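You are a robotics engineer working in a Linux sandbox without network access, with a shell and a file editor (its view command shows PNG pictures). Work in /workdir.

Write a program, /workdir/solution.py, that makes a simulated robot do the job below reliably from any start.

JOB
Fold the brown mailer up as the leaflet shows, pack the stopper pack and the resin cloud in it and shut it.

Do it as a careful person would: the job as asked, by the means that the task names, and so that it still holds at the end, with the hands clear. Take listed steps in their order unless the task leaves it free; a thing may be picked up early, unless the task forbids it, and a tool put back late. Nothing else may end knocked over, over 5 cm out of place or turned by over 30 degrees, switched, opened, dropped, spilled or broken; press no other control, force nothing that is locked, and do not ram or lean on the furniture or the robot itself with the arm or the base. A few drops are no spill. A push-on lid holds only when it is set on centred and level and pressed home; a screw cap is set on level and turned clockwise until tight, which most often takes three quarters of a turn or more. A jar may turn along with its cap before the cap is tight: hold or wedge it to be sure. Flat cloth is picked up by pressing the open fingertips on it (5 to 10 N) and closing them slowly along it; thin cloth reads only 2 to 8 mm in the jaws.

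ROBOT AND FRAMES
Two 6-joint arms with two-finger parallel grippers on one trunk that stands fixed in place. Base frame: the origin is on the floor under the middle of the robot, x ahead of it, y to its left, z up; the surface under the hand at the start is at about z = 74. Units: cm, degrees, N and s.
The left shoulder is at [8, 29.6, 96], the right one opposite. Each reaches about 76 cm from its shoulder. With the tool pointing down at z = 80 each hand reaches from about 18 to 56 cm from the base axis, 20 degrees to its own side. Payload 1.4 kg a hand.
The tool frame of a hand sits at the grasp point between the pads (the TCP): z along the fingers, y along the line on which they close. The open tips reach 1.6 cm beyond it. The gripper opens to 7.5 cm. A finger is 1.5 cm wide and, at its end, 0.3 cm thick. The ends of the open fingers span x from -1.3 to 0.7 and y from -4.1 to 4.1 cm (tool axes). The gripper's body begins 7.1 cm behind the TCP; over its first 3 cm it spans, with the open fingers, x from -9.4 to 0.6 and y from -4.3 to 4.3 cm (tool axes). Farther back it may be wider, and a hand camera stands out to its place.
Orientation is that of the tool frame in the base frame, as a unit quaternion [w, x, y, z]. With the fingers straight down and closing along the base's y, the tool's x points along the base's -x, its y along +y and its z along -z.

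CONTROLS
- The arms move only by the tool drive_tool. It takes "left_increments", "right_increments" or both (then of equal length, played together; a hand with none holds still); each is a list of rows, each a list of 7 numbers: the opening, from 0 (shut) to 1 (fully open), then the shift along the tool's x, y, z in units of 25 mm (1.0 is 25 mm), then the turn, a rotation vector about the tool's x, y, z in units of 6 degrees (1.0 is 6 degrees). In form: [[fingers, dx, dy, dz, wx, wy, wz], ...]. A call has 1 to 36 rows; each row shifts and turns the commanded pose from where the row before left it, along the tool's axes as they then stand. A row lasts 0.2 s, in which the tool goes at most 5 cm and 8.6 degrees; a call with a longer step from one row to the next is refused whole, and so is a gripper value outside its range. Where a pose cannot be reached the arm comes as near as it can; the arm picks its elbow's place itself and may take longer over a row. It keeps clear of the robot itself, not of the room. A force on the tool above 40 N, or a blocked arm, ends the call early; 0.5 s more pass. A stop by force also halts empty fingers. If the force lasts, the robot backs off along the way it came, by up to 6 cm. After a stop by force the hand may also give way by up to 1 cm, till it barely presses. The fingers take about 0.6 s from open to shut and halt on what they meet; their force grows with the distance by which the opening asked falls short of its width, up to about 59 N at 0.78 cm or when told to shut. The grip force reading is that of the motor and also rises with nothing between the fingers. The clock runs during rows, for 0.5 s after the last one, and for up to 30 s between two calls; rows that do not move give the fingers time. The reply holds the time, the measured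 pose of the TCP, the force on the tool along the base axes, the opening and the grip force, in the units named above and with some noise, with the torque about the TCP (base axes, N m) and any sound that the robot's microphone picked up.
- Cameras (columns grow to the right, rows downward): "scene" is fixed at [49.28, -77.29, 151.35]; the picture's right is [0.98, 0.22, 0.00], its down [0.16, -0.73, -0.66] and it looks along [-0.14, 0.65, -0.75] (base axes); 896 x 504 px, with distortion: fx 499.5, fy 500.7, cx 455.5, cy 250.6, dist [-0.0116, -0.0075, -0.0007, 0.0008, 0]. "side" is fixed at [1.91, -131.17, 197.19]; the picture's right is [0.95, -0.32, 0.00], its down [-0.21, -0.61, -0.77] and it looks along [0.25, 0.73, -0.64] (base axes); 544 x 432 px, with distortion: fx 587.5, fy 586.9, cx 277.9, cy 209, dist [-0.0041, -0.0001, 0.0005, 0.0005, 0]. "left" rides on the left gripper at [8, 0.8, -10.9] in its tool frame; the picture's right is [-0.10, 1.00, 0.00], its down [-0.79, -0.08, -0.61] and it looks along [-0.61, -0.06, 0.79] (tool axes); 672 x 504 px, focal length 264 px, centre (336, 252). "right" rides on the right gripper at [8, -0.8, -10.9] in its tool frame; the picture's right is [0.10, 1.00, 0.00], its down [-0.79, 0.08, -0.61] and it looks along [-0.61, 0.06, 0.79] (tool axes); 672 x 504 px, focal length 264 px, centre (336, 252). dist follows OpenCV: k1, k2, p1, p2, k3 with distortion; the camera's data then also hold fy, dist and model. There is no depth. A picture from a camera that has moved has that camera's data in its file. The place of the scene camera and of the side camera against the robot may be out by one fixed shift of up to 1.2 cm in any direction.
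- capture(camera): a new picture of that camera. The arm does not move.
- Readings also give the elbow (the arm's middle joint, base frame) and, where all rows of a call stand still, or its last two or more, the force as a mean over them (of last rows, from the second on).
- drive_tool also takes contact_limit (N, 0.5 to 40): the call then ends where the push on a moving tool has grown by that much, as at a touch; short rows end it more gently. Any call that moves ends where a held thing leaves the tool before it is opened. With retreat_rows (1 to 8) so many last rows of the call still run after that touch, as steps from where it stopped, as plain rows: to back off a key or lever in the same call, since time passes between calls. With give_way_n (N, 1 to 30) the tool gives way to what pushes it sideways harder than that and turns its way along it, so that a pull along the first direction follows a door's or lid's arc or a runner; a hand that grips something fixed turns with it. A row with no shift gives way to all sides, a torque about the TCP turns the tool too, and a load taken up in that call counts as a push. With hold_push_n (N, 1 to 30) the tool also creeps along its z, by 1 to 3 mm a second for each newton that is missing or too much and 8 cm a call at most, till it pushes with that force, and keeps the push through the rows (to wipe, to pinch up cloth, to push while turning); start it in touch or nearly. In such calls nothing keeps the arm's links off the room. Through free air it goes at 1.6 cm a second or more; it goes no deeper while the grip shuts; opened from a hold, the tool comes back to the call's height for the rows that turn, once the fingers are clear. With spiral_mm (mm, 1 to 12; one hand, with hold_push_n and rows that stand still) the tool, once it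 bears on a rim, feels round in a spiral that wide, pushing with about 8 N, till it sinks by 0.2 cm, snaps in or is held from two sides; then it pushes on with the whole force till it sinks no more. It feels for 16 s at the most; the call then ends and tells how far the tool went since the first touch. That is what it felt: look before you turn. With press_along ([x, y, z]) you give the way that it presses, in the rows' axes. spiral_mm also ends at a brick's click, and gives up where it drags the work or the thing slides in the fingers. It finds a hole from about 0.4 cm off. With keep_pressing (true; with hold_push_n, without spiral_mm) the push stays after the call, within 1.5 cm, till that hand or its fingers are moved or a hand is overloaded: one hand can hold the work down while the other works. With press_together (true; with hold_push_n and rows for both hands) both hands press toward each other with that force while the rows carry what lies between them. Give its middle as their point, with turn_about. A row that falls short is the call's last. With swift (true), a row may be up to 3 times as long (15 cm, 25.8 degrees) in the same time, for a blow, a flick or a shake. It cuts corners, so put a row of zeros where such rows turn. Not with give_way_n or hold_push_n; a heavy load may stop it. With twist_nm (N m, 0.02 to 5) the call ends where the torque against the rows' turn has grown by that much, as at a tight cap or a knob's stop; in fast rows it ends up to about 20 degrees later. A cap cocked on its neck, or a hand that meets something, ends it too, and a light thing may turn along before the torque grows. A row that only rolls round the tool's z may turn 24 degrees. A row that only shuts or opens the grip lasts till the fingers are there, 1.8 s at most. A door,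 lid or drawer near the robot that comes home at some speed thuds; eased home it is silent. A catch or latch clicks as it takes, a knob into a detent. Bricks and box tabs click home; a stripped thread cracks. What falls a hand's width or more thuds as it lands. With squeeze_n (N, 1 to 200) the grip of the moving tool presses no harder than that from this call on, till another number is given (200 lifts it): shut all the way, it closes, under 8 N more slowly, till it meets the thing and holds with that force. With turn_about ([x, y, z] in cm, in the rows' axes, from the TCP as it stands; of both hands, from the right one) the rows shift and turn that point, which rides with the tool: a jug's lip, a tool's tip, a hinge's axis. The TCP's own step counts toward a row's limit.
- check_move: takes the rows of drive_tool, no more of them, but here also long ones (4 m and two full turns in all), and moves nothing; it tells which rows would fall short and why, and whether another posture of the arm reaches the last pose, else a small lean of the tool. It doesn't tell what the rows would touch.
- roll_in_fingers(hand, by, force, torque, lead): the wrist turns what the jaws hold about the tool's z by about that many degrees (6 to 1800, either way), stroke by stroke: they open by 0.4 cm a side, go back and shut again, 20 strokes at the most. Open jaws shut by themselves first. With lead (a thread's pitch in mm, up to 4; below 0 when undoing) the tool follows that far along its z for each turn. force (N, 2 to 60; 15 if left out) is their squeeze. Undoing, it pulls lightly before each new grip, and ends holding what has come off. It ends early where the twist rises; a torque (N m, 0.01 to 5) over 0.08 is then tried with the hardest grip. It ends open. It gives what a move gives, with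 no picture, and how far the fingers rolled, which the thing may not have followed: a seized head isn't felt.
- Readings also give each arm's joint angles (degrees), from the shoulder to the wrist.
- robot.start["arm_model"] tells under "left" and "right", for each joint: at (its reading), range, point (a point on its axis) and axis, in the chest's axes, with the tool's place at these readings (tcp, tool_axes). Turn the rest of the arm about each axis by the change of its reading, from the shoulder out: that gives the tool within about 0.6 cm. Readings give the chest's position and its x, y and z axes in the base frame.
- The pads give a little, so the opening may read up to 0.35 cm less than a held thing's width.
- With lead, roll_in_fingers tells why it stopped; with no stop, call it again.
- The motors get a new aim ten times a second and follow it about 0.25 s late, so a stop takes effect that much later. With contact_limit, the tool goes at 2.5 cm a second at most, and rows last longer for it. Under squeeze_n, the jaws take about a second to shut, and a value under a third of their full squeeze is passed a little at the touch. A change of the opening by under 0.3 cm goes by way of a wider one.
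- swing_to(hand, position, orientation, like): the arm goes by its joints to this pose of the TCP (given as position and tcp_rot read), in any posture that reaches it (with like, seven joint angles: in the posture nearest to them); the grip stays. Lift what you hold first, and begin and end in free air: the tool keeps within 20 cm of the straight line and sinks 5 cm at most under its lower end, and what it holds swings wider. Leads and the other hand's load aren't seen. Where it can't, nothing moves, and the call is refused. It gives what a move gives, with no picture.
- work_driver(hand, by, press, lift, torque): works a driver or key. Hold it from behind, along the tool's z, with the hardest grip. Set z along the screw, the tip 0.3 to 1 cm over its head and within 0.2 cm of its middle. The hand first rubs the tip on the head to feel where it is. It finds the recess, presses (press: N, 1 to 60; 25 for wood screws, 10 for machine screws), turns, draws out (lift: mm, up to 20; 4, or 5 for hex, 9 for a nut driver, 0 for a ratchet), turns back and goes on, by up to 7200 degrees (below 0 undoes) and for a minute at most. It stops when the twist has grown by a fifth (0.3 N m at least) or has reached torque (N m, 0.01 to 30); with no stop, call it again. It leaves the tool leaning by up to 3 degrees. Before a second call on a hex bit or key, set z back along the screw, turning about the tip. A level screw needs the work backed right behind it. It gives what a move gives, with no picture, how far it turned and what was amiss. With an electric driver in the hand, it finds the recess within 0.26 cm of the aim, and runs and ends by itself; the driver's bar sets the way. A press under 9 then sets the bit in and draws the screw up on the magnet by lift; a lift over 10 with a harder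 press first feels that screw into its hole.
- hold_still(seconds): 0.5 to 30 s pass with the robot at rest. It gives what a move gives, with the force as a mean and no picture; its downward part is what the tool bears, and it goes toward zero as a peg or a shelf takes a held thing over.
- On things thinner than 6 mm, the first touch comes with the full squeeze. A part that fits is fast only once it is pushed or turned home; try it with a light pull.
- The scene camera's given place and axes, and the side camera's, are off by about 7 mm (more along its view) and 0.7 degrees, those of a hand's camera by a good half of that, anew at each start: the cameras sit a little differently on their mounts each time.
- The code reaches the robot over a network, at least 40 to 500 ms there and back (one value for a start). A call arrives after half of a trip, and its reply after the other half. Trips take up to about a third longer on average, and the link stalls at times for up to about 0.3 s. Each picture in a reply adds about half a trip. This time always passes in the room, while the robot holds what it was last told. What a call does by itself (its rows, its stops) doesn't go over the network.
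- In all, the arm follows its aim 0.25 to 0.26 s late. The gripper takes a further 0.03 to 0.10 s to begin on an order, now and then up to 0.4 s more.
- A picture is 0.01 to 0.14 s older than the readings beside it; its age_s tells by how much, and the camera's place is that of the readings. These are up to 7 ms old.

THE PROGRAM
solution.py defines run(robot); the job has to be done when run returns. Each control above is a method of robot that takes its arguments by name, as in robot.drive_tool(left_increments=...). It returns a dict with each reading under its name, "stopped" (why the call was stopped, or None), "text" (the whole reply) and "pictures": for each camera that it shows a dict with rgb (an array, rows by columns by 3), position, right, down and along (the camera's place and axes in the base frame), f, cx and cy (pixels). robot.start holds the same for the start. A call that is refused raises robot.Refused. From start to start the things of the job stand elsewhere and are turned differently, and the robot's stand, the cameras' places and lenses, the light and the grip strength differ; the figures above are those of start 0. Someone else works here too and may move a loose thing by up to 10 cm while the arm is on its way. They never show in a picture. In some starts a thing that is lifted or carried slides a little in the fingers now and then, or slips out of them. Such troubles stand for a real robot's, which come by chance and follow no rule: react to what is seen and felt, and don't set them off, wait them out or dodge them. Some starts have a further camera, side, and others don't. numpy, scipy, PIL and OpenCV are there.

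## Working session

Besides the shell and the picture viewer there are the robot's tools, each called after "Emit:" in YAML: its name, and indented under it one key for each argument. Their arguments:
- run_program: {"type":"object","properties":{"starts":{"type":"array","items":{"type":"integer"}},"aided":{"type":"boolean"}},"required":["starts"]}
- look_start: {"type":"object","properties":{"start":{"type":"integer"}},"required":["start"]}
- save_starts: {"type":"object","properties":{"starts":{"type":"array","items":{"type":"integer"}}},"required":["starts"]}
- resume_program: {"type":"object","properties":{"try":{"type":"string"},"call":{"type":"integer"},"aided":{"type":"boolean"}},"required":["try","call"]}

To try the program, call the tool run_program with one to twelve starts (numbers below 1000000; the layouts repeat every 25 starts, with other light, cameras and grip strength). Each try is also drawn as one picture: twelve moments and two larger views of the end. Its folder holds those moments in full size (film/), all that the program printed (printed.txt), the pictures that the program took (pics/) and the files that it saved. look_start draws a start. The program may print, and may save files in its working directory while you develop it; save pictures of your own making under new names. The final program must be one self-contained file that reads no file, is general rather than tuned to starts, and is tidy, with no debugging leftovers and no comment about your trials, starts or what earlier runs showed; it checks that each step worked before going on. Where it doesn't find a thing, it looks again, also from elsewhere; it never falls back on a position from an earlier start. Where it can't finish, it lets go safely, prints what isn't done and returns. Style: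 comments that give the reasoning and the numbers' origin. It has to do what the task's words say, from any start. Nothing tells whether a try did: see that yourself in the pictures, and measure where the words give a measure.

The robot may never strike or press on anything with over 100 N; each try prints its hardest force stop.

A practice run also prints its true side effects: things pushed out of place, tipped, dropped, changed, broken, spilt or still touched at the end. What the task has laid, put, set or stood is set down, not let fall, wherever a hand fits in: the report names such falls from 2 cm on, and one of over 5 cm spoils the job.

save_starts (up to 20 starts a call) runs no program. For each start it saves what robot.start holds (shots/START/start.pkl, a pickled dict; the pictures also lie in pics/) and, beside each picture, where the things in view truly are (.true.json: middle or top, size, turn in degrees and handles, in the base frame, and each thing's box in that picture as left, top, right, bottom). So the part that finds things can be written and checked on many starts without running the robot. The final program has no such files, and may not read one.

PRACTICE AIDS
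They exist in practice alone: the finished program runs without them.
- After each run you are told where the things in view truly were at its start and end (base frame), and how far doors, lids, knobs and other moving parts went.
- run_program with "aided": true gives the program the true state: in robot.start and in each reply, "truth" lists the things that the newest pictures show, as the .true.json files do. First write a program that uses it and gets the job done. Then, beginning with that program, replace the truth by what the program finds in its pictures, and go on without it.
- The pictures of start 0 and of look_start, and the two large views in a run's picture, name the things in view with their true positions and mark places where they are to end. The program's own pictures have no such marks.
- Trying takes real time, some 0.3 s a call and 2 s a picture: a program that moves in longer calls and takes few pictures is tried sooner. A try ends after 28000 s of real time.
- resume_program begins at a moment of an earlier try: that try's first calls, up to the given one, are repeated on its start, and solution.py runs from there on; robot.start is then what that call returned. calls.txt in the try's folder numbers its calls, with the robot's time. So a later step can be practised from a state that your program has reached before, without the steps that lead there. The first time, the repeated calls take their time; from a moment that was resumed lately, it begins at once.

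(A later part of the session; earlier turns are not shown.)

```bash
cd /workdir && ./lg 87/70 | cut -c1-220 | head -80; echo ------; cat src/j_items*
```

```text
#### 087_start70
!! close 18 1.2
!! close 22 1.3
SURVEY edge 45 27 [5, 3] [0.08 0.08] [0.08 0.09] [0.08 0.08]
33 31.8 18.7 -38 err -1.3 -0.2 0 m 257/269
33 item stopper pack [52.8 -4.9] 0 err [-0.89 1.02] 1
33 item resin cloud [18.1 46.9] 0 err [-1.62 0.69] 0
@survey 33 t=46
spot [32 19 -38] -> [46 4 -40] 15 -12
spot [32 19 -38] -> [34 2 -45] -15 -65
spot [46 4 -40] -> [44 6 -40] 16 15
spot [44 6 -40] -> [44 6 -60] 16 -22
spot [44 6 -40] -> [38 14 -95] 17 -175
spot [44 6 -60] -> [44 6 -75] 11 -7
spot [44 6 -60] -> [44 6 -60] 11 11
grip stopper pack 58 right 0 35
grip to [60 -16] 3.0
35 item stopper pack [52.9 -5 ] 0.03 err [-0.78 0.88] 0
moved 0.1
moved 0.2
47 item stopper pack [60.1 -16.1] 0.01 err [-0.37 1.12] 0
grip resin cloud 2 left 0 -29
50 item resin cloud none [19.7, 46.2, 74.9]
FAILED clear the resin cloud was not found
TRUE [32.9, 18.0, 74.1] -38.0 0
spot [32 19 -38] -> [46 4 -40] 15 -12
spot [32 19 -38] -> [34 2 -45] -15 -65
spot [46 4 -40] -> [44 6 -40] 16 15
spot [44 6 -40] -> [44 6 -60] 16 -22
spot [44 6 -40] -> [38 14 -95] 17 -175
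spot [44 6 -60] -> [44 6 -75] 11 -7
spot [44 6 -60] -> [44 6 -60] 11 11
grip stopper pack 50 right 0 35
grip to [60 -16] 3.0
91 item stopper pack [59.9 -16 ] 0.02 err [-0.6 1.23] 1
moved 0.2
moved 0.1
103 item stopper pack [60.4 -16.1] 0.01 err [-0.41 1.19] 1
grip resin cloud 2 left 0 -29
106 item resin cloud none [19.7, 46.2, 74.9]
FAILED clear the resin cloud was not found
TRUE [32.9, 18.0, 74.1] -38.0 0
------


PAD = vec(0, 0, 0.8)  # the middle of the pads' contact with a low item
PACKING_TILT = 35  # passes over the front wall with the gripper's body still clear of the lid
PACKING_GRIPS = (35, 29, 41, 23)  # an item taken at another tilt goes in slanting by the difference
ALL_GRIPS = PACKING_GRIPS + (12, 0, 48, -12, -22, -29)  # the last ones reach in beside the robot's plate
CARRY_HEIGHT = 3.5  # clears the other item


def item_grip(name, end, tilt):
    """The tool's pose in an item's frame: closing across it, leaning toward one of its ends."""
    return tip_at((0, 0, ITEMS[name][2] - 0.6), rz(end) @ ry(-tilt) @ DOWN, PAD)


def way_in(start, side, slant):
    """An item's poses on its way from a point to one side of the box (box frame).

    It stays low until it is in front of the wings, is rolled a little so that the outer finger clears
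    the side wall, and is at last put against the back wall, which leaves the tuck flap its room."""
    u, z = 3.3 * side, BOARD + 0.4 + 4 * abs(sind(slant))
    near = (np.copysign(19, start[0]), -3) if abs(start[0]) > 13 or start[1] > 0 else start[:2]
    points = [(*near, CARRY_HEIGHT + 0.5), (*near, z + 8.5), (u, -0.6, z + 8.5), (u, 0.1, z + 6.8), (u, 0.3, z + 1), (u, 1.2, z)]
    return [pose(p, ry(-11 * side) @ rz(90) @ ry(slant)) for p in points]


def shove(u):
    """The jaws go down astride the front wall, the inner finger along it, which then pushes an item back."""
    return [Stop(vec(u + max(z - 5, 0) / 2, v, z), inward(0, 25), 4, finger(-1, 4))
            for v, z in ((-3.8, 10), (-3.8, 4.5), (-5.3, 3.5), (-5.2, 1.4), (-3.6, 1.4), (-3.6, 1.4), (-4.2, 1.6), (-4, 10))]


REAR = 3.9
PACK_WORK = [{hand: Stop(vec(u, -3, z), forward(PACKING_TILT))} for hand in HANDS for u, z in ((19, 4), (0, 10))]


def from_plate(p):
    """The level offset of points from the robot's plate."""
    return (p - np.clip(p, *PLATE)) * (1, 1, 0)


def skirting(hand, A, B):
    """Poses on the way from A to B, moved out as far as they need to pass the robot's plate."""
    return [first_good((pose(by * unit(from_plate(T[:3, 3]) + (0.1, 0, 0))) @ T for by in range(11)),
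                       lambda P: self_clearance({hand: P}), 3)[0]
            for T in (between(A, B, s) for s in (0.15, 0.3, 0.5, 0.7, 0.85))]


class Packer:
    """Handles the two items."""

    def __init__(self, bench):
        self.bench, self.rig, self.est = bench, bench.rig, bench.est
        self.free_slots = [-1, 1]

    def reach(self, hand, T):
        """The margin at a pose and on the way in to it."""
        walls = surface_points(self.est.angles())
        walls = apply(self.est.box(), walls[walls[:, 2] > 1.5])
        return min(min(self.bench.room({hand: P}), 8 * gripper_clearance(P, FULL_GAP, walls)) for P in (T, T @ pose(-9 * UP)))

    def glance(self, hand, name):
        """Look at an item from close by; True if it is where it was taken to be."""
        was = self.bench.items[name]
        found = spot_item(self.rig.view(self.rig.picture(hand)), name)
        trace_item(name, found)  # DEBUG
        if found is None:
            self.rig.move({hand: pose(5 * UP) @ self.rig.aim(hand)})
            self.bench.find_item(name)
            return False
        turn = wrap(2 * (yaw_of(found[0]) - yaw_of(was))) / 2
        self.bench.items[name] = flat_pose(*found[0][:2, 3], yaw_of(was) + turn)
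        return np.linalg.norm(found[0][:3, 3] - was[:3, 3]) < 1.2 and abs(turn) < 10

    def has_moved(self, hand, name):
        """True if an item that the hand is about to take is seen elsewhere."""
        found = spot_item(self.rig.view(self.rig.picture(hand)), name)
        log("moved", found and np.linalg.norm((found[0] - self.bench.items[name])[:3, 3]).round(1))  # DEBUG
        return found is not None and np.linalg.norm((found[0] - self.bench.items[name])[:3, 3]) > 1.6

    def places(self, name, zone):
        """Places for an item clear of a zone (points) and all else, the near and roomy ones first."""
        bench, table = self.bench, self.bench.table
        busy = np.vstack([zone, bench.item_points(name)])[:, :2]
        places = block(range(12, 68, 2), range(-46, 62, 2), (TABLE_Z,))
        apart = np.linalg.norm(places[:, None, :2] - busy, axis=2).min(1)
        safe = np.minimum(table.to_any[table.index(places)] - 4, 2 * table.depth(places) - 8)
        merit = np.min([apart - 5, safe, np.linalg.norm(from_plate(places), axis=1) / 2 - 3], 0).clip(max=5)
        merit -= 0.12 * np.linalg.norm(places - bench.items[name][:3, 3], axis=1)
        return places[safe > 0][np.argsort(-merit[safe > 0])]

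    def draw_near(self, name, zone):
        """With a fingertip, pull an item that no grip reaches toward a place where one does."""
        bench = self.bench

        def at(hand, shift, z):
            return bench.fingertip(hand, bench.items[name][:3, 3] + shift + (ITEMS[name][2] + z) * UP)

        start = bench.items[name][:3, 3]
        hand = max(HANDS, key=lambda h: bench.room({h: at(h, 0, 0)}) - np.linalg.norm(start - ARM_BASE[h]))
        places = sorted(self.places(name, zone)[:300], key=lambda p: np.linalg.norm(p - start))
        goal = next((p for p in places if bench.room({hand: at(hand, p - start, 0)}) > 6
                     and self.best_grip(name, ALL_GRIPS, pose(p - start) @ bench.items[name])[0] > 12), None)
        if goal is None:
            raise Failed(f"the {name} lies out of reach")
        bench.park(OTHER[hand])
        bench.travel(hand, at(hand, 0, 3) @ pose(-9 * UP))
        if self.glance(hand, name):
            shift = unit(goal - start) * min(np.linalg.norm(goal - start) + 2, 14)
            top = bench.items[name][:3, 3] + ITEMS[name][2] * UP
            self.attempt(hand, lambda h: bench.drag({h: [top + s * shift for s in np.linspace(0, 1, 4)]}, 6))
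            bench.items[name] = pose(shift) @ bench.items[name]

    def holds(self, hand, name):
        return abs(self.rig.opening(hand) - ITEMS[name][1] + 0.2) < 0.8

    def transfer(self, hand, name, grip, way):
        """Take an item and carry it by way of some poses, setting it down at the last. False if it did not get there."""
        bench, rig = self.bench, self.rig
        bench.park(OTHER[hand])
        bench.travel(hand, pose(2 * UP) @ bench.items[name] @ grip @ pose(-8 * UP))
        if not self.glance(hand, name):
            return False
        taken = bench.items[name] @ grip
        for back, step in ((3, 2), (0, 0.8)):
            rig.move({hand: taken @ pose(-back * UP)}, step)
            if self.has_moved(hand, name):
                rig.move({hand: taken @ pose(-8 * UP)})
                return False
        rig.move({hand: (None, 0)}, settle=4, squeeze_n=20)
        for T in [pose(CARRY_HEIGHT * UP) @ bench.items[name]] + way:
            if self.holds(hand, name):
                length = np.linalg.norm(pose_change(rig.aim(hand), T @ grip)[:3])
                detour = skirting(hand, rig.aim(hand), T @ grip) if length > 10 and T[2, 3] < TABLE_Z + 5 else []
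                rig.move({hand: detour + [T @ grip]}, np.clip(length / 5, 0.5, 2.5))
        arrived = self.holds(hand, name)
        rig.move({hand: (None, max(rig.opening(hand), ITEMS[name][1]) + 0.8)}, settle=2, squeeze_n=200)
        rig.move({hand: pose(9 * UP) @ rig.aim(hand)}, 1.5)
        if arrived:
            bench.items[name] = way[-1]
        return arrived

    def set_aside(self, name, zone):
        """Put an item clear of a zone (points), where it can later be taken for packing."""
        bench = self.bench
        for _ in range(7):
            margin, hand, end, tilt = self.best_grip(name, ALL_GRIPS)
            log("grip", name, round(margin), hand, end, tilt)  # DEBUG
            if margin < 6:
                self.draw_near(name, zone)
                continue
            grip = item_grip(name, end, tilt)
            goals = (flat_pose(*p[:2], atan2d(*(p - ARM_BASE[hand])[1::-1]) - end + turn)
                     for p in self.places(name, zone) for turn in (0, -35, 35, -70, 70))
            goal = next((T for T in goals if self.reach(hand, T @ grip) > 10
                         and self.reach(hand, T @ item_grip(name, end, PACKING_GRIPS[1])) > 10), None)
            if goal is not None: log("grip to", goal[:2, 3], np.linalg.norm((zone - goal[:3, 3])[:, :2], axis=1).min().round(1))  # DEBUG
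            if goal is not None and self.attempt(hand, self.transfer, name, grip, [pose(CARRY_HEIGHT * UP) @ goal, goal]):
                self.rig.move({hand: (goal @ grip @ pose(-10 * UP), FULL_GAP)})
                self.glance(hand, name)
                if np.linalg.norm(bench.items[name][:3, 3] - goal[:3, 3]) < 3:
                    return bench.park(hand)
        raise Failed(f"the {name} could not be moved")

    def best_grip(self, name, tilts, item=None):
        """Margin, hand, end and tilt of the grip with most room; earlier tilts win when there is enough."""
        item = self.bench.items[name] if item is None else item
        hands = sorted(HANDS, key=lambda h: np.linalg.norm(item[:3, 3] - ARM_BASE[h]))
        grips = [(hand, end, tilt) for hand in hands for tilt in tilts for end in (0, 180)]
        grip, margin = first_good(grips, lambda g: self.reach(g[0], item @ item_grip(name, *g[1:])), 14)
        return margin, *grip

    def attempt(self, hand, action, *arguments):
        """What an action returns; if a move of it ends early, the hand draws back."""
        try:
            return action(hand, *arguments)
        except Failed as why:
            log("   failed:", why)  # DEBUG
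            self.rig.back_off(hand)
            return False

    def clear_away(self):
        """Move the items off the blank and out of where it and the hands will sweep."""
        bench = self.bench
        items, bench.items = bench.items, {}
        stations = [self.est.box()]
        hand, spot = bench.best_hand(prise_work, stations[0])
        stations += [spot, bench.best_spot(front_work(hand), spot).pose]
        stations += [bench.best_hand(back_work, stations[-1])[1]]
        stations += [bench.best_spot(together(hand, SIDE_WORK, front_grip()), stations[-1]).pose for hand in HANDS]
        bench.items = items
        blank = surface_points({})[::2]
        zone = np.vstack([apply(between(A, B, s), blank) for A, B in zip(stations, stations[1:4]) for s in (0, 0.3, 0.6, 1)]
                         + [apply(B, block(range(-28, 29, 4), (-6, 0, 6), (0,))) for B in stations[4:]])
        for name in ITEMS:
            in_the_way = np.linalg.norm((zone - items[name][:3, 3])[:, :2], axis=1).min() < 6
            if in_the_way or self.best_grip(name, PACKING_GRIPS)[0] < 9:
                self.set_aside(name, zone)

    def look_in(self, hand):
        """For each item the points over the box's floor, 16 to a square cm, at which its top shows."""
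        rig = self.rig
        self.bench.travel(hand, Stop(vec(2, -2.5, 17), forward(PACKING_TILT)).pose(hand, self.est.box()))
        self.bench.inspect(hand, 0.8)
        view = rig.view(rig.picture(hand))
        points = block(np.arange(-7.5, 7.6, 0.25), np.arange(-4.5, 5.6, 0.25), (2.2,))
        pixels = view.pic.project(apply(self.est.box(), points))
        return {name: points[sample(view.coloured(name).astype(np.float32), pixels) > 0.5] for name in ITEMS}

    def in_box(self, hand, name):
        """The front wall hides part of an item; 25 to 30 square cm of it show."""
        area = len(self.look_in(hand)[name]) / 16
        log("in box", name, area)  # DEBUG
        return area > 8

    def push_back(self, hand):
        """An item that has slid 1.5 cm off the back wall is in the tuck flap's way, so half of that is put right."""
        for name, points in self.look_in(hand).items():
            log("rear", name, len(points) and np.percentile(points[:, 1], 98), name in G.seen and apply(inv(true_box()), np.array(G.T[name]["centre"])))  # DEBUG
            if len(points) > 50 and np.percentile(points[:, 1], 98) < REAR:
                stops = shove(np.clip(SIDE[hand] * np.median(points[:, 0]), -3.5, 3.5))
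                path = [(s.pose(hand, self.est.box()), s.gap) for s in stops]
                self.bench.travel(hand, *path[0])
                self.attempt(hand, lambda h: self.rig.move({h: path}, 0.7))

    def pack(self, name):
        bench = self.bench
        for _ in range(9):
            margin, hand, end, tilt = self.best_grip(name, PACKING_GRIPS)
            log("grip", name, round(margin), hand, end, tilt)  # DEBUG
            if margin < 6:
                self.set_aside(name, apply(self.est.box(), block(range(-18, 19, 3), range(-12, 31, 3), (0,))))
                continue
            bench.park(OTHER[hand])
            if not self.in_box(hand, name):
                side = max(self.free_slots, key=lambda s: s * SIDE[hand])
                B = self.est.box()
                way = way_in(apply(inv(B), bench.items[name][:3, 3]), side, tilt - PACKING_TILT)
                self.attempt(hand, self.transfer, name, item_grip(name, end, tilt), [B @ T @ pose(R=rz(-end)) for T in way])
                if not self.in_box(hand, name):
                    continue
                self.free_slots.remove(side)
            del bench.items[name]
            return bench.park(hand)
        raise Failed(f"the {name} could not be put in")
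```

```bash
cd /workdir && cp -r src src_v8 && cat src/i_bench*; sed -n '/^def spot_item/,/^class Table/p' src/g_find*; ls runs/087_start70 | tr '\n' ' '
```

```text
DOWN = facing(-UP, (-1, 0, 0))
PARK = {h: pose((24, -28 * SIDE[h], 97), ry(-10) @ DOWN) for h in HANDS}
SPOTS = block(range(34, 54, 2), range(-16, 28, 2), range(-150, -29, 5))  # where the mailer may be worked on
AMPLE = 18  # degrees of room in the joints beyond which more is no better


class Spot(NamedTuple):
    """A pose for the mailer, the margin of some work there, that less the cost of the way, and the margin now."""

    pose: np.ndarray
    margin: float
    merit: float
    present: float


class Bench:
    """Knows where things are on the table and where the arms have room to work."""

    def __init__(self, rig):
        self.rig, self.est = rig, rig.est
        self.table = None
        self.items = {}

    def parked(self, hand):
        return np.abs(pose_change(self.rig.where(hand), PARK[hand])).max() < 4

    def park(self, *hands):
        for hand in hands or HANDS:
            if not self.parked(hand):
                self.travel(hand, PARK[hand])

    def leeway(self, hand, T, gap, things):
        """How near an arm comes to the table, to points on it, to anything tall and to the robot itself."""
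        pts, radii = spheres(arm_capsules(hand, T)[2:])
        return min(gripper_clearance(T, gap, things), apply(T, np.vstack(gripper_pieces(gap)))[:, 2].min() - TABLE_Z,
                   (np.min([np.linalg.norm(pts[:, None] - things, axis=2).min(1), pts[:, 2] - TABLE_Z,
                            self.table.to_tall[self.table.index(pts)] + 1], 0) - radii).min(),
                   self_clearance({hand: T, OTHER[hand]: self.rig.where(OTHER[hand])}))

    def route(self, hand, goal, gap):
        """A way through free air: straight in the joints, with the ends backed out and raised as needed."""
        def exits(T):
            raised = [pose(z * UP) @ T @ pose(-back * UP) for back, z in ((4, 2), (0, 7), (5, 12), (3, 22))]
            return [joints_for(hand, P)[0] for P in [T] + [within_reach(hand, P, 6) for P in raised]]

        things = np.vstack([apply(self.est.box(), surface_points(self.est.angles())), self.item_points()])
        starts, ends, best = exits(self.rig.aim(hand)), exits(goal), (np.inf, None)
        for i, k in sorted(np.ndindex(len(starts), len(ends)), key=sum):
            corners, path, cost = [starts[0], starts[i], ends[k], ends[0]], [], 0.3 * (i + k)
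            for leg, (a, b) in enumerate(zip(corners, corners[1:])):
                # About 3 cm apart: a degree moves the tips by 0.8 cm in the first joints, 0.1 in the last.
                n = int(np.ceil(np.abs((b - a) * (0.8, 0.8, 0.7, 0.4, 0.3, 0.2)).max() / 3))
                for s in np.linspace(0, 1, n + 1)[1:]:
                    if cost < best[0]:
                        path.append((arm_chain(hand, a + s * (b - a))[0], np.interp(leg + s, (1, 2), (self.rig.gap[hand], gap))))
                        cost += max(0, 2.5 - self.leeway(hand, *path[-1], things)) ** 3
            best = min(best, (cost, path), key=lambda option: option[0])
        if best[0] > 12: log("   route", hand, round(best[0]), len(best[1]))  # DEBUG
        return best[1] + [(goal, gap)]

    def travel(self, hand, goal, gap=FULL_GAP):
        """Take an empty hand to a pose in free air, or as near as it reaches."""
        goals = (within_reach(hand, pose(z * UP) @ goal, 4) for z in (0, 1.5, 3, 5, 8))
        goal = first_good(goals, lambda T: self_clearance({hand: T}), 1)[0]
        try:
            self.rig.move({hand: self.route(hand, goal, gap)}, 4.5, 8.4, squeeze_n=200)
        except Failed:
            self.rig.back_off(hand)
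            self.rig.move({hand: self.route(hand, goal, gap)}, 3, 8.4, squeeze_n=200)
        self.rig.regain(hand)

    def look_around(self, height=107):
        """Pictures from all cameras, the hands looking ahead, outward and down in turn."""
        pictures = []
        for x, y, z, turn, tilt in ((31, 19, height, -8, 28), (26, 24, 98, 45, 15), (24, 28, 97, 0, 10)):
            self.rig.move({h: (pose((x, -y * s, z), rz(-turn * s) @ ry(-tilt) @ DOWN), FULL_GAP)
                           for h, s in SIDE.items()}, 4, 8)
            pictures += [self.rig.picture(camera) for camera in ("scene", *HANDS)]
        return pictures

    def survey(self):
        """Find the blank, learn the arms' and cameras' errors from it, then find the items and map the table."""
        rig = self.rig
        rig.move({h: (PARK[h], FULL_GAP) for h in HANDS}, 4, 8)
        pictures = [Picture("scene", rig.robot.start["pictures"]["scene"], rig.robot.start)]
        for height in (107, 101, 96):
            pictures += self.look_around(height)
            rig.tints = {c: table_tint([p for p in pictures if p.camera == c]) for c in ("scene", *HANDS)}
            views = [rig.view(p) for p in pictures]
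            everywhere = block(range(22, 66, 4), range(-30, 52, 4), range(-180, 180, 15))
            self.est.assume_box(search_mailer(views, {}, everywhere), 2, 4)
            if any([self.est.see(rig.view(p)) for p in pictures[-3:-2] + pictures[-8:-6]]):
                break
        else:
            raise Failed("the mailer was not found")
        for hand in HANDS:
            pictures += self.calibrate(hand)
        views = [rig.view(p) for p in pictures]
        for name in ITEMS:
            self.find_item(name, views)
        self.table = Table(views, np.vstack([apply(self.est.box(), surface_points({})), self.item_points()]))
        trace_survey(self, pictures)  # DEBUG

    def calibrate(self, hand):
        """Look at the blank from close by with the wrist turned every way."""
        s, pictures = SIDE[hand], []
        for offset, tilt, sway, roll in (((0, 6, 14), 25, 0, 0), ((-6, 10, 8), 10, 15, 70), ((6, 4, 8), 35, -20, -60),
                                         ((0, 12, 8), 15, -10, -30), ((0, 0, 7), 40, 10, 30)):
            p = self.est.box()[:3, 3] + vec(*offset) * (1, -s, 1)
            way = rz(atan2d(*(p - ARM_BASE[hand])[1::-1]))
            for nearer in range(0, 21, 2):
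                T = tip_at(p - 0.7 * nearer * way[:, 0], way @ ry(-tilt - nearer) @ rx(s * sway) @ rz(s * roll) @ DOWN)
                if self.room({hand: T, OTHER[hand]: PARK[OTHER[hand]]}) > 10:
                    self.rig.move({hand: T}, 4, 8)
                    pictures.append(self.rig.picture(hand))
                    if not self.est.see(self.rig.view(pictures[-1])):
                        self.relocate(hand)
                    break
        self.rig.move({hand: PARK[hand]}, 4, 8)
        return pictures

    def find_item(self, name, views=None):
        """Take the item's place from the views that agree best; look round again while none shows it."""
        for height in (107, 101, 96, None):
            found = [f for f in (spot_item(view, name) for view in views or []) if f]
            if found:
                middle = np.median([T[:3, 3] for T, _ in found], 0)
                self.items[name] = min(found, key=lambda f: np.linalg.norm(f[0][:3, 3] - middle) + 5 * f[1])[0]
                return
            if height:
                self.park()
                views = [self.rig.view(p) for p in self.look_around(height)]
        raise Failed(f"the {name} was not found")

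    def item_points(self, but=None):
        outline = block((-3.7, -1.2, 1.2, 3.7), (-2, 0, 2), (1.8,))
        return np.vstack([vec(0, 0, 0)] + [apply(T, outline) for name, T in self.items.items() if name != but])

    def relocate(self, camera, tries=None):
        """Find the mailer anew, up to 12 cm from where it was."""
        rig, B = self.rig, self.est.box()
        pictures = {c: rig.picture(c) for c in ("scene", *HANDS)}
        near = block(range(-12, 13, 3), range(-12, 13, 3), range(-45, 46, 15)) + (B[0, 3], B[1, 3], yaw_of(B))
        self.est.assume_box(search_mailer([rig.view(p) for p in pictures.values()], self.est.angles(), near), 1.5, 6)
        for name, angle in self.est.angles().items():
            self.est.loosen(name, 0.07 * abs(angle))
        tell("relocate")  # DEBUG
        if not any([self.est.see(rig.view(pictures[c]), tries=tries) for c in ("scene", camera)]):
            raise Failed("the mailer does not look as expected")

    def inspect(self, camera, moved=0.4, **creases):
        """Measure the mailer's place, and the given creases starting from each of their likely angles."""
        self.est.loosen("box", (moved, moved, 0, 0, 0, 4 * moved))
        for name, angle in self.est.angles().items():
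            # A raised wall stays wherever it is left, within some 8 degrees.
            self.est.loosen(name, 0.4 + 0.035 * abs(angle) * (name in ("front", "back", "lid")))
        for name, angles in creases.items():
            self.est.assume(name, angles[0], 6)
        tries = [dict(zip(creases, angles)) for angles in zip(*creases.values())]
        G.ask = creases  # DEBUG
        if not self.rig.look(camera, tries=tries):
            self.relocate(camera, tries)
        trace_state(self, creases)  # DEBUG
        return self.est.angles()

    def room(self, poses, enough=-np.inf):
        """The least margin of some poses: degrees in the joints, or four times the cm to anything."""
        least = min(joints_for(h, T)[1] for h, T in poses.items())
        if least > enough:
            least = min(least, 4 * self_clearance(poses))
        if least > enough and self.table:
            pts, radii = spheres([c for h, T in poses.items() for c in arm_capsules(h, T)[3:] + hand_capsules(T)])
            least = min(least, 4 * (self.table.to_tall[self.table.index(pts)] - radii).min() + 4)
        return least

    def best_spot(self, work, B):
        """Where to move the mailer from pose B for some work."""
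        table = self.table
        spots = np.vstack([(B[0, 3], B[1, 3], yaw_of(B)), SPOTS])
        way = spots - spots[0]
        way[:, 2] = wrap(way[:, 2])
        cost = 0.2 * np.linalg.norm(way[:, :2], axis=1) + 0.05 * np.abs(way[:, 2])
        # The floor's middle, and whatever is pressed on, has to be well on the table.
        pressed = [s.p for stops in work for s in stops.values() if s.press] + [(0, 0, 0)]
        limit = np.min([np.full(len(spots), AMPLE), 3 * table.depth(spots) - 9, 4 * table.depth(placed(spots, pressed)).min(1),
                        *(4 * self.elbow_room(spots[0] + s * way) + 9 * (1 - s) for s in (0.4, 0.7, 1))], 0)
        merits = np.full(len(spots), -np.inf)
        for i in [0, *np.argsort(cost - limit)]:
            enough, least = merits.max() + cost[i], limit[i]
            for stops in work:
                if least > enough:
                    least = min(least, self.room({h: s.pose(h, flat_pose(*spots[i])) for h, s in stops.items()}, enough))
            merits[i] = least - cost[i] if least > enough else merits[i]
        best = merits.argmax()
        log("spot", spots[0].round(), "->", spots[best].round(), round(merits[best] + cost[best]), round(merits[0]))  # DEBUG
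        return Spot(flat_pose(*spots[best]), merits[best] + cost[best], merits[best], merits[0])

    def better_spot(self, work, enough):
        """The best spot for some work, or None if the mailer may as well stay."""
        spot = self.best_spot(work, self.est.box())
        return spot.pose if spot.present < min(enough, spot.margin - 3) else None

    def best_hand(self, work_of, B):
        """The hand that has more room for some work, and the mailer's pose for it."""
        spots = {hand: self.best_spot(work_of(hand), B) for hand in HANDS}
        hand = max(HANDS, key=lambda h: spots[h].merit)
        return hand, spots[hand].pose

    def elbow_room(self, spots):
        """How far the mailer would be from other things at each spot."""
        own, table = surface_points(self.est.angles()), self.table
        taken = np.zeros(table.SHAPE, bool)
        taken[table.index(self.item_points())] = True
        return np.minimum(table.to_any + 1, signed_distance(taken) - 0.5)[table.index(placed(spots, own))].min(1)

    def fingertip(self, hand, p, press=0, drag=(0, 0, 0)):
        """A pose, as upright as the reach allows, with the shut tips at p (base frame).

        drag is the way in which they pull what they press on; its friction and the joints' come to 0.8."""
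        way = atan2d(*(p - ARM_BASE[hand])[1::-1])
        leans = [(sway, tilt) for tilts in (range(10, 57, 3), (0, -12, -24)) for sway in (0, -22, 22) for tilt in tilts]
        # Leaning back, the tips touch with their other corner, 1.3 cm away.
        poses = (tip_at(p - 1.3 * sind(min(tilt, 0)) * UP, rz(way) @ rx(sway) @ ry(-tilt) @ DOWN, CORNER) for sway, tilt in leans)
        T = first_good(poses, lambda T: self.room({hand: T}, 0), 14)[0]
        return pushing(hand, T, press * (0.8 * np.asarray(drag) - UP), CORNER)

    def bear_down(self, poses, force):
        """Go to poses meant to press with a force, and on until it is felt. Returns each hand's further drop."""
        drop = dict.fromkeys(poses, 0.0)
        for _ in range(5):
            self.rig.move({h: pose(-drop[h] * UP) @ T for h, T in poses.items()}, 0.35)
            # The reading is good to some 4 N, and the arm gives about 1 cm under 20 N.
            lack = {h: force - self.rig.force(h)[2] for h in poses}
            off = [h for h in poses if not -8 < lack[h] < 3]
            if not off:
                break
            for h in off:
                drop[h] += np.clip(lack[h] / 22, -0.4, 0.35)
        return drop

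    def drag(self, tracks, press):
        """Press fingertips on something and pull it along their tracks (lists of points)."""
        rig = self.rig
        rig.move({h: (self.fingertip(h, track[0] + UP), 0) for h, track in tracks.items()})
        drop = self.bear_down({h: self.fingertip(h, track[0], press) for h, track in tracks.items()}, press)
        rig.move({h: [self.fingertip(h, b - drop[h] * UP, press, (b - a) / max(np.linalg.norm(b - a), 0.2))
                      for a, b in zip(track, track[1:])] for h, track in tracks.items()}, 1.2, settle=2)
        for _ in range(3):
            # The soft arms have to lead the tips by up to 3 cm before these follow.
            miss = {h: (track[-1] - apply(rig.where(h), CORNER)) * (1, 1, 0) for h, track in tracks.items()}
            if max(map(np.linalg.norm, miss.values())) > 0.6:
                rig.move({h: pose(np.clip(miss[h], -1, 1)) @ rig.aim(h) for h in tracks}, 0.6, settle=1)
        rig.move({h: [self.fingertip(h, apply(rig.where(h), CORNER) + z * UP) for z in (0, 2, 9)] for h in tracks}, 1.5)

    def handholds(self, stations):
        """Two points of the flat blank, well apart, where the fingertips have most room all along its way."""
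        rows = (-8 if self.est.angles()["front"] < 8 else -3.5, 8, 15)
        points = np.vstack([block((-16, -10, -5, 5, 10, 16), (0,), (0.2,)), block((-5, 5), rows, (0.2,))])
        points = [p for p in points if min(self.table.depth(apply(B, p)) for B in stations) > 2]
        options = {h: [(p, [self.fingertip(h, apply(B, p)) for B in stations]) for p in points] for h in HANDS}

        def merit(pair):
            (p, lefts), (q, rights) = pair
            room = min(self.room({"left": L, "right": R}) for L, R in zip(lefts, rights))
            crossed = max(0, *(R[1, 3] - L[1, 3] for L, R in zip(lefts, rights)))
            return min(room, 14) + min(np.linalg.norm(p - q), 17) - crossed - 2 * sum(T[2, 2] for T in lefts + rights)

        best = max(((left, right) for left in options["left"] for right in options["right"]), key=merit)
        return {hand: p for hand, (p, _) in zip(HANDS, best)}

    def slide(self, work, enough):
        """Shift and turn the flat blank with two fingertips until some work has a margin that is enough."""
        for stroke in range(9):
            goal = self.better_spot(work, enough - stroke / 2)
            if goal is None:
                return
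            B = self.est.box()
            turn = abs(wrap(yaw_of(goal) - yaw_of(B)))
            # A stroke turns it by 50 degrees at most. The tips, some 11 cm out, stop about 0.6 cm short.
            share = 1 / max(np.ceil(turn / 50), 1) + 0.6 / max(np.linalg.norm((goal - B)[:3, 3]) + 0.2 * turn, 0.6)
            stations = [between(B, goal, s) for s in np.linspace(0, share, 7)]
            holds = self.handholds(stations[::3])
            log("slide", *holds.values())  # DEBUG
            self.park("right")
            for hand in HANDS:
                self.travel(hand, self.fingertip(hand, apply(B, holds[hand]) + 9 * UP), 0)
            self.inspect("right")
            if np.linalg.norm(self.est.box()[:3, 3] - B[:3, 3]) < 1:
                self.drag({h: [apply(T, p) for T in stations] for h, p in holds.items()}, 10)
                self.est.assume_box(stations[-1], 1.2, 6)
                self.inspect("left")
def spot_item(view, name):
    """An item's pose on the table (x along its length) and how well its size fits, or None."""
    length, width, height = ITEMS[name]
    mask = cv2.morphologyEx(view.coloured(name).astype(np.uint8), cv2.MORPH_OPEN, np.ones((3, 3)))
    mask = cv2.morphologyEx(mask, cv2.MORPH_CLOSE, np.ones((7, 7)))
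    found = []
    for contour in cv2.findContours(mask, cv2.RETR_EXTERNAL, cv2.CHAIN_APPROX_NONE)[0]:
        if cv2.contourArea(contour) < 60 or view.shows(contour[:, 0]).mean() < 0.9:
            continue
        # The outline takes in the sides too; the footprint is what it covers at both top and bottom.
        hull = cv2.convexHull(contour)[:, 0]
        area, foot = cv2.intersectConvexConvex(
            *(cv2.convexHull(view.pic.on_plane(hull, TABLE_Z + z).astype(np.float32)) for z in (0.1, height)))
        if area < 10:
            continue
        foot = foot[:, 0].astype(float)
        yaw = min(range(180), key=lambda a: np.ptp(foot @ (-sind(a), cosd(a))))
        local = foot @ rz(yaw)[:2, :2]
        middle = rz(yaw)[:2, :2] @ (local.min(0) + local.max(0)) / 2
        misfit = np.abs(np.log(np.ptp(local, axis=0) / (length, width))).max()
        if misfit < 0.3 and min(np.linalg.norm(middle - ARM_BASE[h][:2]) for h in HANDS) < 80:
            found.append((flat_pose(*middle, yaw), misfit))
    return min(found, key=lambda f: f[1], default=None)


def widened(mask, size):
    return cv2.dilate(mask.astype(np.uint8), np.ones((size, size))) > 0


def signed_distance(mask):
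    """Cells to the nearest marked one, below zero within the marked ones."""
    outside, within = (cv2.distanceTransform(m.astype(np.uint8), cv2.DIST_L2, 5) for m in (~mask, mask))
    return np.minimum(outside, 99) - within


class Table:
calls.txt ck_survey.pkl f013_left.jpg f013_right.jpg f013_scene.jpg f015_left.jpg f017_left.jpg f019_left.jpg f021_left.jpg f023_left.jpg f026_right.jpg f028_right.jpg f030_right.jpg f032_right.jpg film film.png log.txt map.png moves.pkl p003_scene.jpg p004_left.jpg p005_right.jpg p007_scene.jpg p008_left.jpg p009_right.jpg p011_scene.jpg p012_left.jpg p013_right.jpg p015_left.jpg p017_left.jpg p019_left.jpg p021_left.jpg p023_left.jpg p026_right.jpg p028_right.jpg p030_right.jpg p032_right.jpg p035_right.jpg p037_right.jpg p039_right.jpg p047_right.jpg p050_left.jpg p054_scene.jpg p055_left.jpg p056_right.jpg p058_scene.jpg p059_left.jpg p060_right.jpg p062_scene.jpg p063_left.jpg p064_right.jpg p066_scene.jpg p067_left.jpg p068_right.jpg p070_scene.jpg p071_left.jpg p072_right.jpg p074_scene.jpg p075_left.jpg p076_right.jpg p078_scene.jpg p079_left.jpg p080_right.jpg p082_scene.jpg p083_left.jpg p084_right.jpg p086_scene.jpg p087_left.jpg p088_right.jpg p089_scene.jpg p091_right.jpg p093_right.jpg p095_right.jpg p103_right.jpg p106_left.jpg p110_scene.jpg p111_left.jpg p112_right.jpg p114_scene.jpg p115_left.jpg p116_right.jpg p118_scene.jpg p119_left.jpg p120_right.jpg p122_scene.jpg p123_left.jpg p124_right.jpg p126_scene.jpg p127_left.jpg p128_right.jpg p130_scene.jpg p131_left.jpg p132_right.jpg p134_scene.jpg p135_left.jpg p136_right.jpg p138_scene.jpg p139_left.jpg p140_right.jpg p142_scene.jpg p143_left.jpg p144_right.jpg p145_scene.jpg pics printed.txt shots.pkl solution.py 
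```

```bash
cd /workdir && ./lg 87/69 | grep -n -i -E "item|grip|@|FAIL|moved" | cut -c1-200 | head -70
```

```text
4:35 item stopper pack [65 16.8] 0 err [-0.5 2.35] 2
5:35 item resin cloud [17.8 53.4] 0 err [-1.86 0.75] 2
6:@survey 35 t=62
14:grip stopper pack 7 left 180 48
15:grip to [60 56] 7.5
16:37 item stopper pack [65.4 15.8] 0.03 err [-0.05 1.41] 2
17:moved 6.4
18:grip stopper pack 5 left 180 48
19:42 item stopper pack [67.2 11 ] 0.02 err [0.42 1.53] 2
20:grip stopper pack -7 left 180 48
21:44 item stopper pack [67.1 11.3] 0.02 err [0.31 1.75] 3
22:grip stopper pack 17 left 180 41
23:grip to [62 12] 2.7
24:51 item stopper pack [62.4 12.4] 0.02 err [-0.16 1.41] 2
25:moved 0.4
26:moved 0.7
27:63 item stopper pack [62.3 11.9] 0.04 err [0.37 1.41] 2
28:@clear 64 t=136
73:@front 177 t=497
82:@back 199 t=591
91:@earsR 219 t=656
101:@earsL 242 t=728
111:@sideL 270 t=802
120:failed: the tab did not click home
125:@sideR 310 t=902
127:grip stopper pack 0 left 180 23
128:grip stopper pack 0 left 180 23
130:318 item stopper pack none [62.7, 5.7, 75.0]
131:grip stopper pack 5 right 0 48
133:334 item stopper pack none [62.7, 5.7, 75.0]
134:grip stopper pack 5 right 0 48
136:350 item stopper pack none [62.7, 5.7, 75.0]
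137:grip stopper pack 5 right 0 48
139:366 item stopper pack none [62.7, 5.7, 75.0]
140:grip stopper pack 6 right 0 48
141:grip stopper pack 6 right 0 48
142:grip stopper pack 6 right 0 48
143:FAILED pack the stopper pack could not be moved
145:grip stopper pack -9 right 0 41
146:grip stopper pack 6 right 0 48
147:grip stopper pack 6 right 0 48
148:grip stopper pack 6 right 0 48
149:grip stopper pack 6 right 0 48
150:grip stopper pack 6 right 0 48
151:grip stopper pack 6 right 0 48
152:grip stopper pack 6 right 0 48
153:FAILED pack the stopper pack could not be moved
```

```bash
cd /workdir && ls runs/087_start69/p3[1-3]* | tr '\n' ' '; ./mont v/a.jpg 3 560 runs/087_start70/p050_left.jpg runs/087_start70/p054_scene.jpg runs/087_start70/p059_left.jpg runs/087_start69/p318_*.jpg runs/087_start69/p334_*.jpg runs/087_start69/p322_scene.jpg; sed -n '/^class View/,/^def fit_edges/p' src/d_fit*
```

```text
runs/087_start69/p310_right.jpg runs/087_start69/p318_left.jpg runs/087_start69/p322_scene.jpg runs/087_start69/p323_left.jpg runs/087_start69/p324_right.jpg runs/087_start69/p326_scene.jpg runs/087_start69/p327_left.jpg runs/087_start69/p328_right.jpg runs/087_start69/p330_scene.jpg runs/087_start69/p331_left.jpg runs/087_start69/p332_right.jpg runs/087_start69/p334_left.jpg runs/087_start69/p338_scene.jpg runs/087_start69/p339_left.jpg class View:
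    """A picture made ready for finding things; pieces are the convex parts of the robot that hide them."""

    def __init__(self, pic, tint, pieces):
        self.pic, self.tint = pic, tint
        red, yellow, light = chroma(pic.rgb, 0.8)
        # Brightness, and brownness weighted up since shadows leave it alone (table 0, card 0.5).
        self.features = np.dstack([light, 3 * (red - tint[0]) + 1.5 * (yellow - tint[1])]).astype(np.float32)
        self.blocked = np.zeros((pic.h, pic.w), np.uint8)
        for piece, margin in pieces:
            P = apply(inv(pic.T), piece)
            width = 2 * margin * pic.f[0] / max(np.linalg.norm(P, axis=1).mean(), 5.0)
            cv2.fillPoly(self.blocked, self.outline(P), 1)
            cv2.polylines(self.blocked, self.outline(P), True, 1, int(width) + 4)

    def outline(self, P):
        """The outline of a convex body (points in the camera's frame) in a list, empty if it is behind."""
        ahead, behind = P[P[:, 2] > 1][:, None], P[P[:, 2] <= 1]
        cut = ahead + (behind - ahead) * ((ahead[..., 2] - 1) / (ahead[..., 2] - behind[:, 2]))[..., None]
        return [cv2.convexHull(self.pic.pixels(np.vstack([*ahead, *cut])).astype(np.int32))] if len(ahead) else []

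    def brown_cover(self, camera, angles):
        """How much more brown than other colour the mailer would cover, in square cm."""
        mask = np.zeros_like(self.blocked)
        for name, T in panel_poses(angles).items():
            cv2.fillPoly(mask, self.outline(apply(inv(camera) @ T, np.insert(PANELS[name][3], 2, BOARD / 2, 1))), 1)
        brown = np.clip(5 * self.features[mask > self.blocked, 1] - 1.4, -1, 1)
        return brown.sum() * (np.linalg.norm(camera[:3, 3]) / self.pic.f[0]) ** 2

    def coloured(self, kind):
        """Where the picture has the colour of the table, the card or one of the items."""
        red, yellow, light = chroma(self.pic.rgb, 1.5 if kind in ("table", "card") else 0.8)
        red, yellow, light = red - self.tint[0], yellow - self.tint[1], light - np.percentile(light, 90)
        if kind == "table":
            return (np.abs(red) < 0.055) & (yellow > -0.055) & (yellow < 0.16) & (light > -0.9)
        if kind == "card":
            return (red > 0.055) & (red < 0.3) & (np.abs(yellow - red) < 0.1) & (light > -1.3)
        if kind == "resin cloud":
            return (red < -0.2) & (yellow < -0.1) & (light > -1.3)
        return (yellow < -0.2) & (red > 0.07 + 0.35 * yellow) & (red - yellow > np.clip(-0.6 * light, 0, 0.55))

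    def shows(self, uv):
        ok = (uv > 4).all(1) & (uv < (self.pic.w - 5, self.pic.h - 5)).all(1)
        at = uv[ok].astype(int)
        ok[ok] = self.blocked[at[:, 1], at[:, 0]] == 0
        return ok

    def visible_edges(self, camera, angles):
        """Points on the cut edges and outline folds that a camera (its pose in the box frame) sees."""
        poses, eye = panel_poses(angles), camera[:3, 3]
        eyes = np.array([apply(inv(T), eye) for T in poses.values()])
        parts = []
        for k, name in enumerate(PANELS):
            pts, normals, beyond = EDGES[name]
            facing = (eyes[k] - pts)[:, 2] / np.linalg.norm(eyes[k] - pts, axis=1)
            use = ((beyond < 0) | (eyes[beyond, 2] * facing < 0)) & (np.abs(facing) > 0.15)
            use &= not ("ear" in name and angles["outer" + name[-1]] > 80)  # within the doubled wall
            local, out = (pts + np.sign(facing)[:, None] * UP * BOARD / 2)[use], normals[use]
            parts.append((np.full(len(local), k), local,
                          *(apply(poses[name], local + d) for d in (0, -0.45 * out, 0.1 * np.cross(UP, out)))))
        owner, local, P, within, along = (np.concatenate(a) for a in zip(*parts))
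        uv = self.pic.project(P, camera)
        tangent = self.pic.project(along, camera) - uv
        normal = tangent[:, ::-1] * (1, -1) / (np.linalg.norm(tangent, axis=1, keepdims=True) + 1e-9)
        normal *= np.sign(np.sum(normal * (uv - self.pic.project(within, camera)), 1))[:, None]
        ok = self.shows(uv) & (apply(inv(camera), P)[:, 2] > 2.0)
        ok &= ~hidden_by_panels(P, owner, eye, poses) & ~hidden_by_panels(within, owner, eye, poses)
        return owner[ok], local[ok], uv[ok], normal[ok]

    def edge_scores(self, uv, normal, reach):
        """Along each normal: how much each place looks like the end of an even cardboard face."""
        steps = np.arange(-reach - 7, reach + 8)
        at = uv[:, None] + steps[:, None] * normal[:, None]
        f = sample(self.features, at)
        n = len(steps)

        def shifted(k):
            return f[:, 7 + k:n - 7 + k]

        step = np.linalg.norm(shifted(1) - shifted(-1) + 0.5 * (shifted(2) - shifted(-2)), axis=2)
        rough = np.linalg.norm(shifted(-6) - shifted(-3), axis=2)
        darker = np.maximum(shifted(-4)[..., 0] - shifted(-1)[..., 0], 0) * (shifted(1)[..., 0] > shifted(-1)[..., 0])
        brown = np.clip((shifted(-3)[..., 1] + shifted(-4)[..., 1]) * 2.85 - 1.05, 0.02, 1)
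        free = sample(self.blocked, at)[:, 7:n - 7] == 0
        return step / (step + 0.25) * np.exp(-(rough / 0.3) ** 2 - (darker / 0.1) ** 2) * brown * free


class Fit(NamedTuple):
    """How well a view is explained, by what change, its covariance, and the score of each edge point."""

    merit: float
    change: np.ndarray
    covariance: np.ndarray
    matches: np.ndarray


def fit_edges(view, camera, angles, prior, reaches):
```

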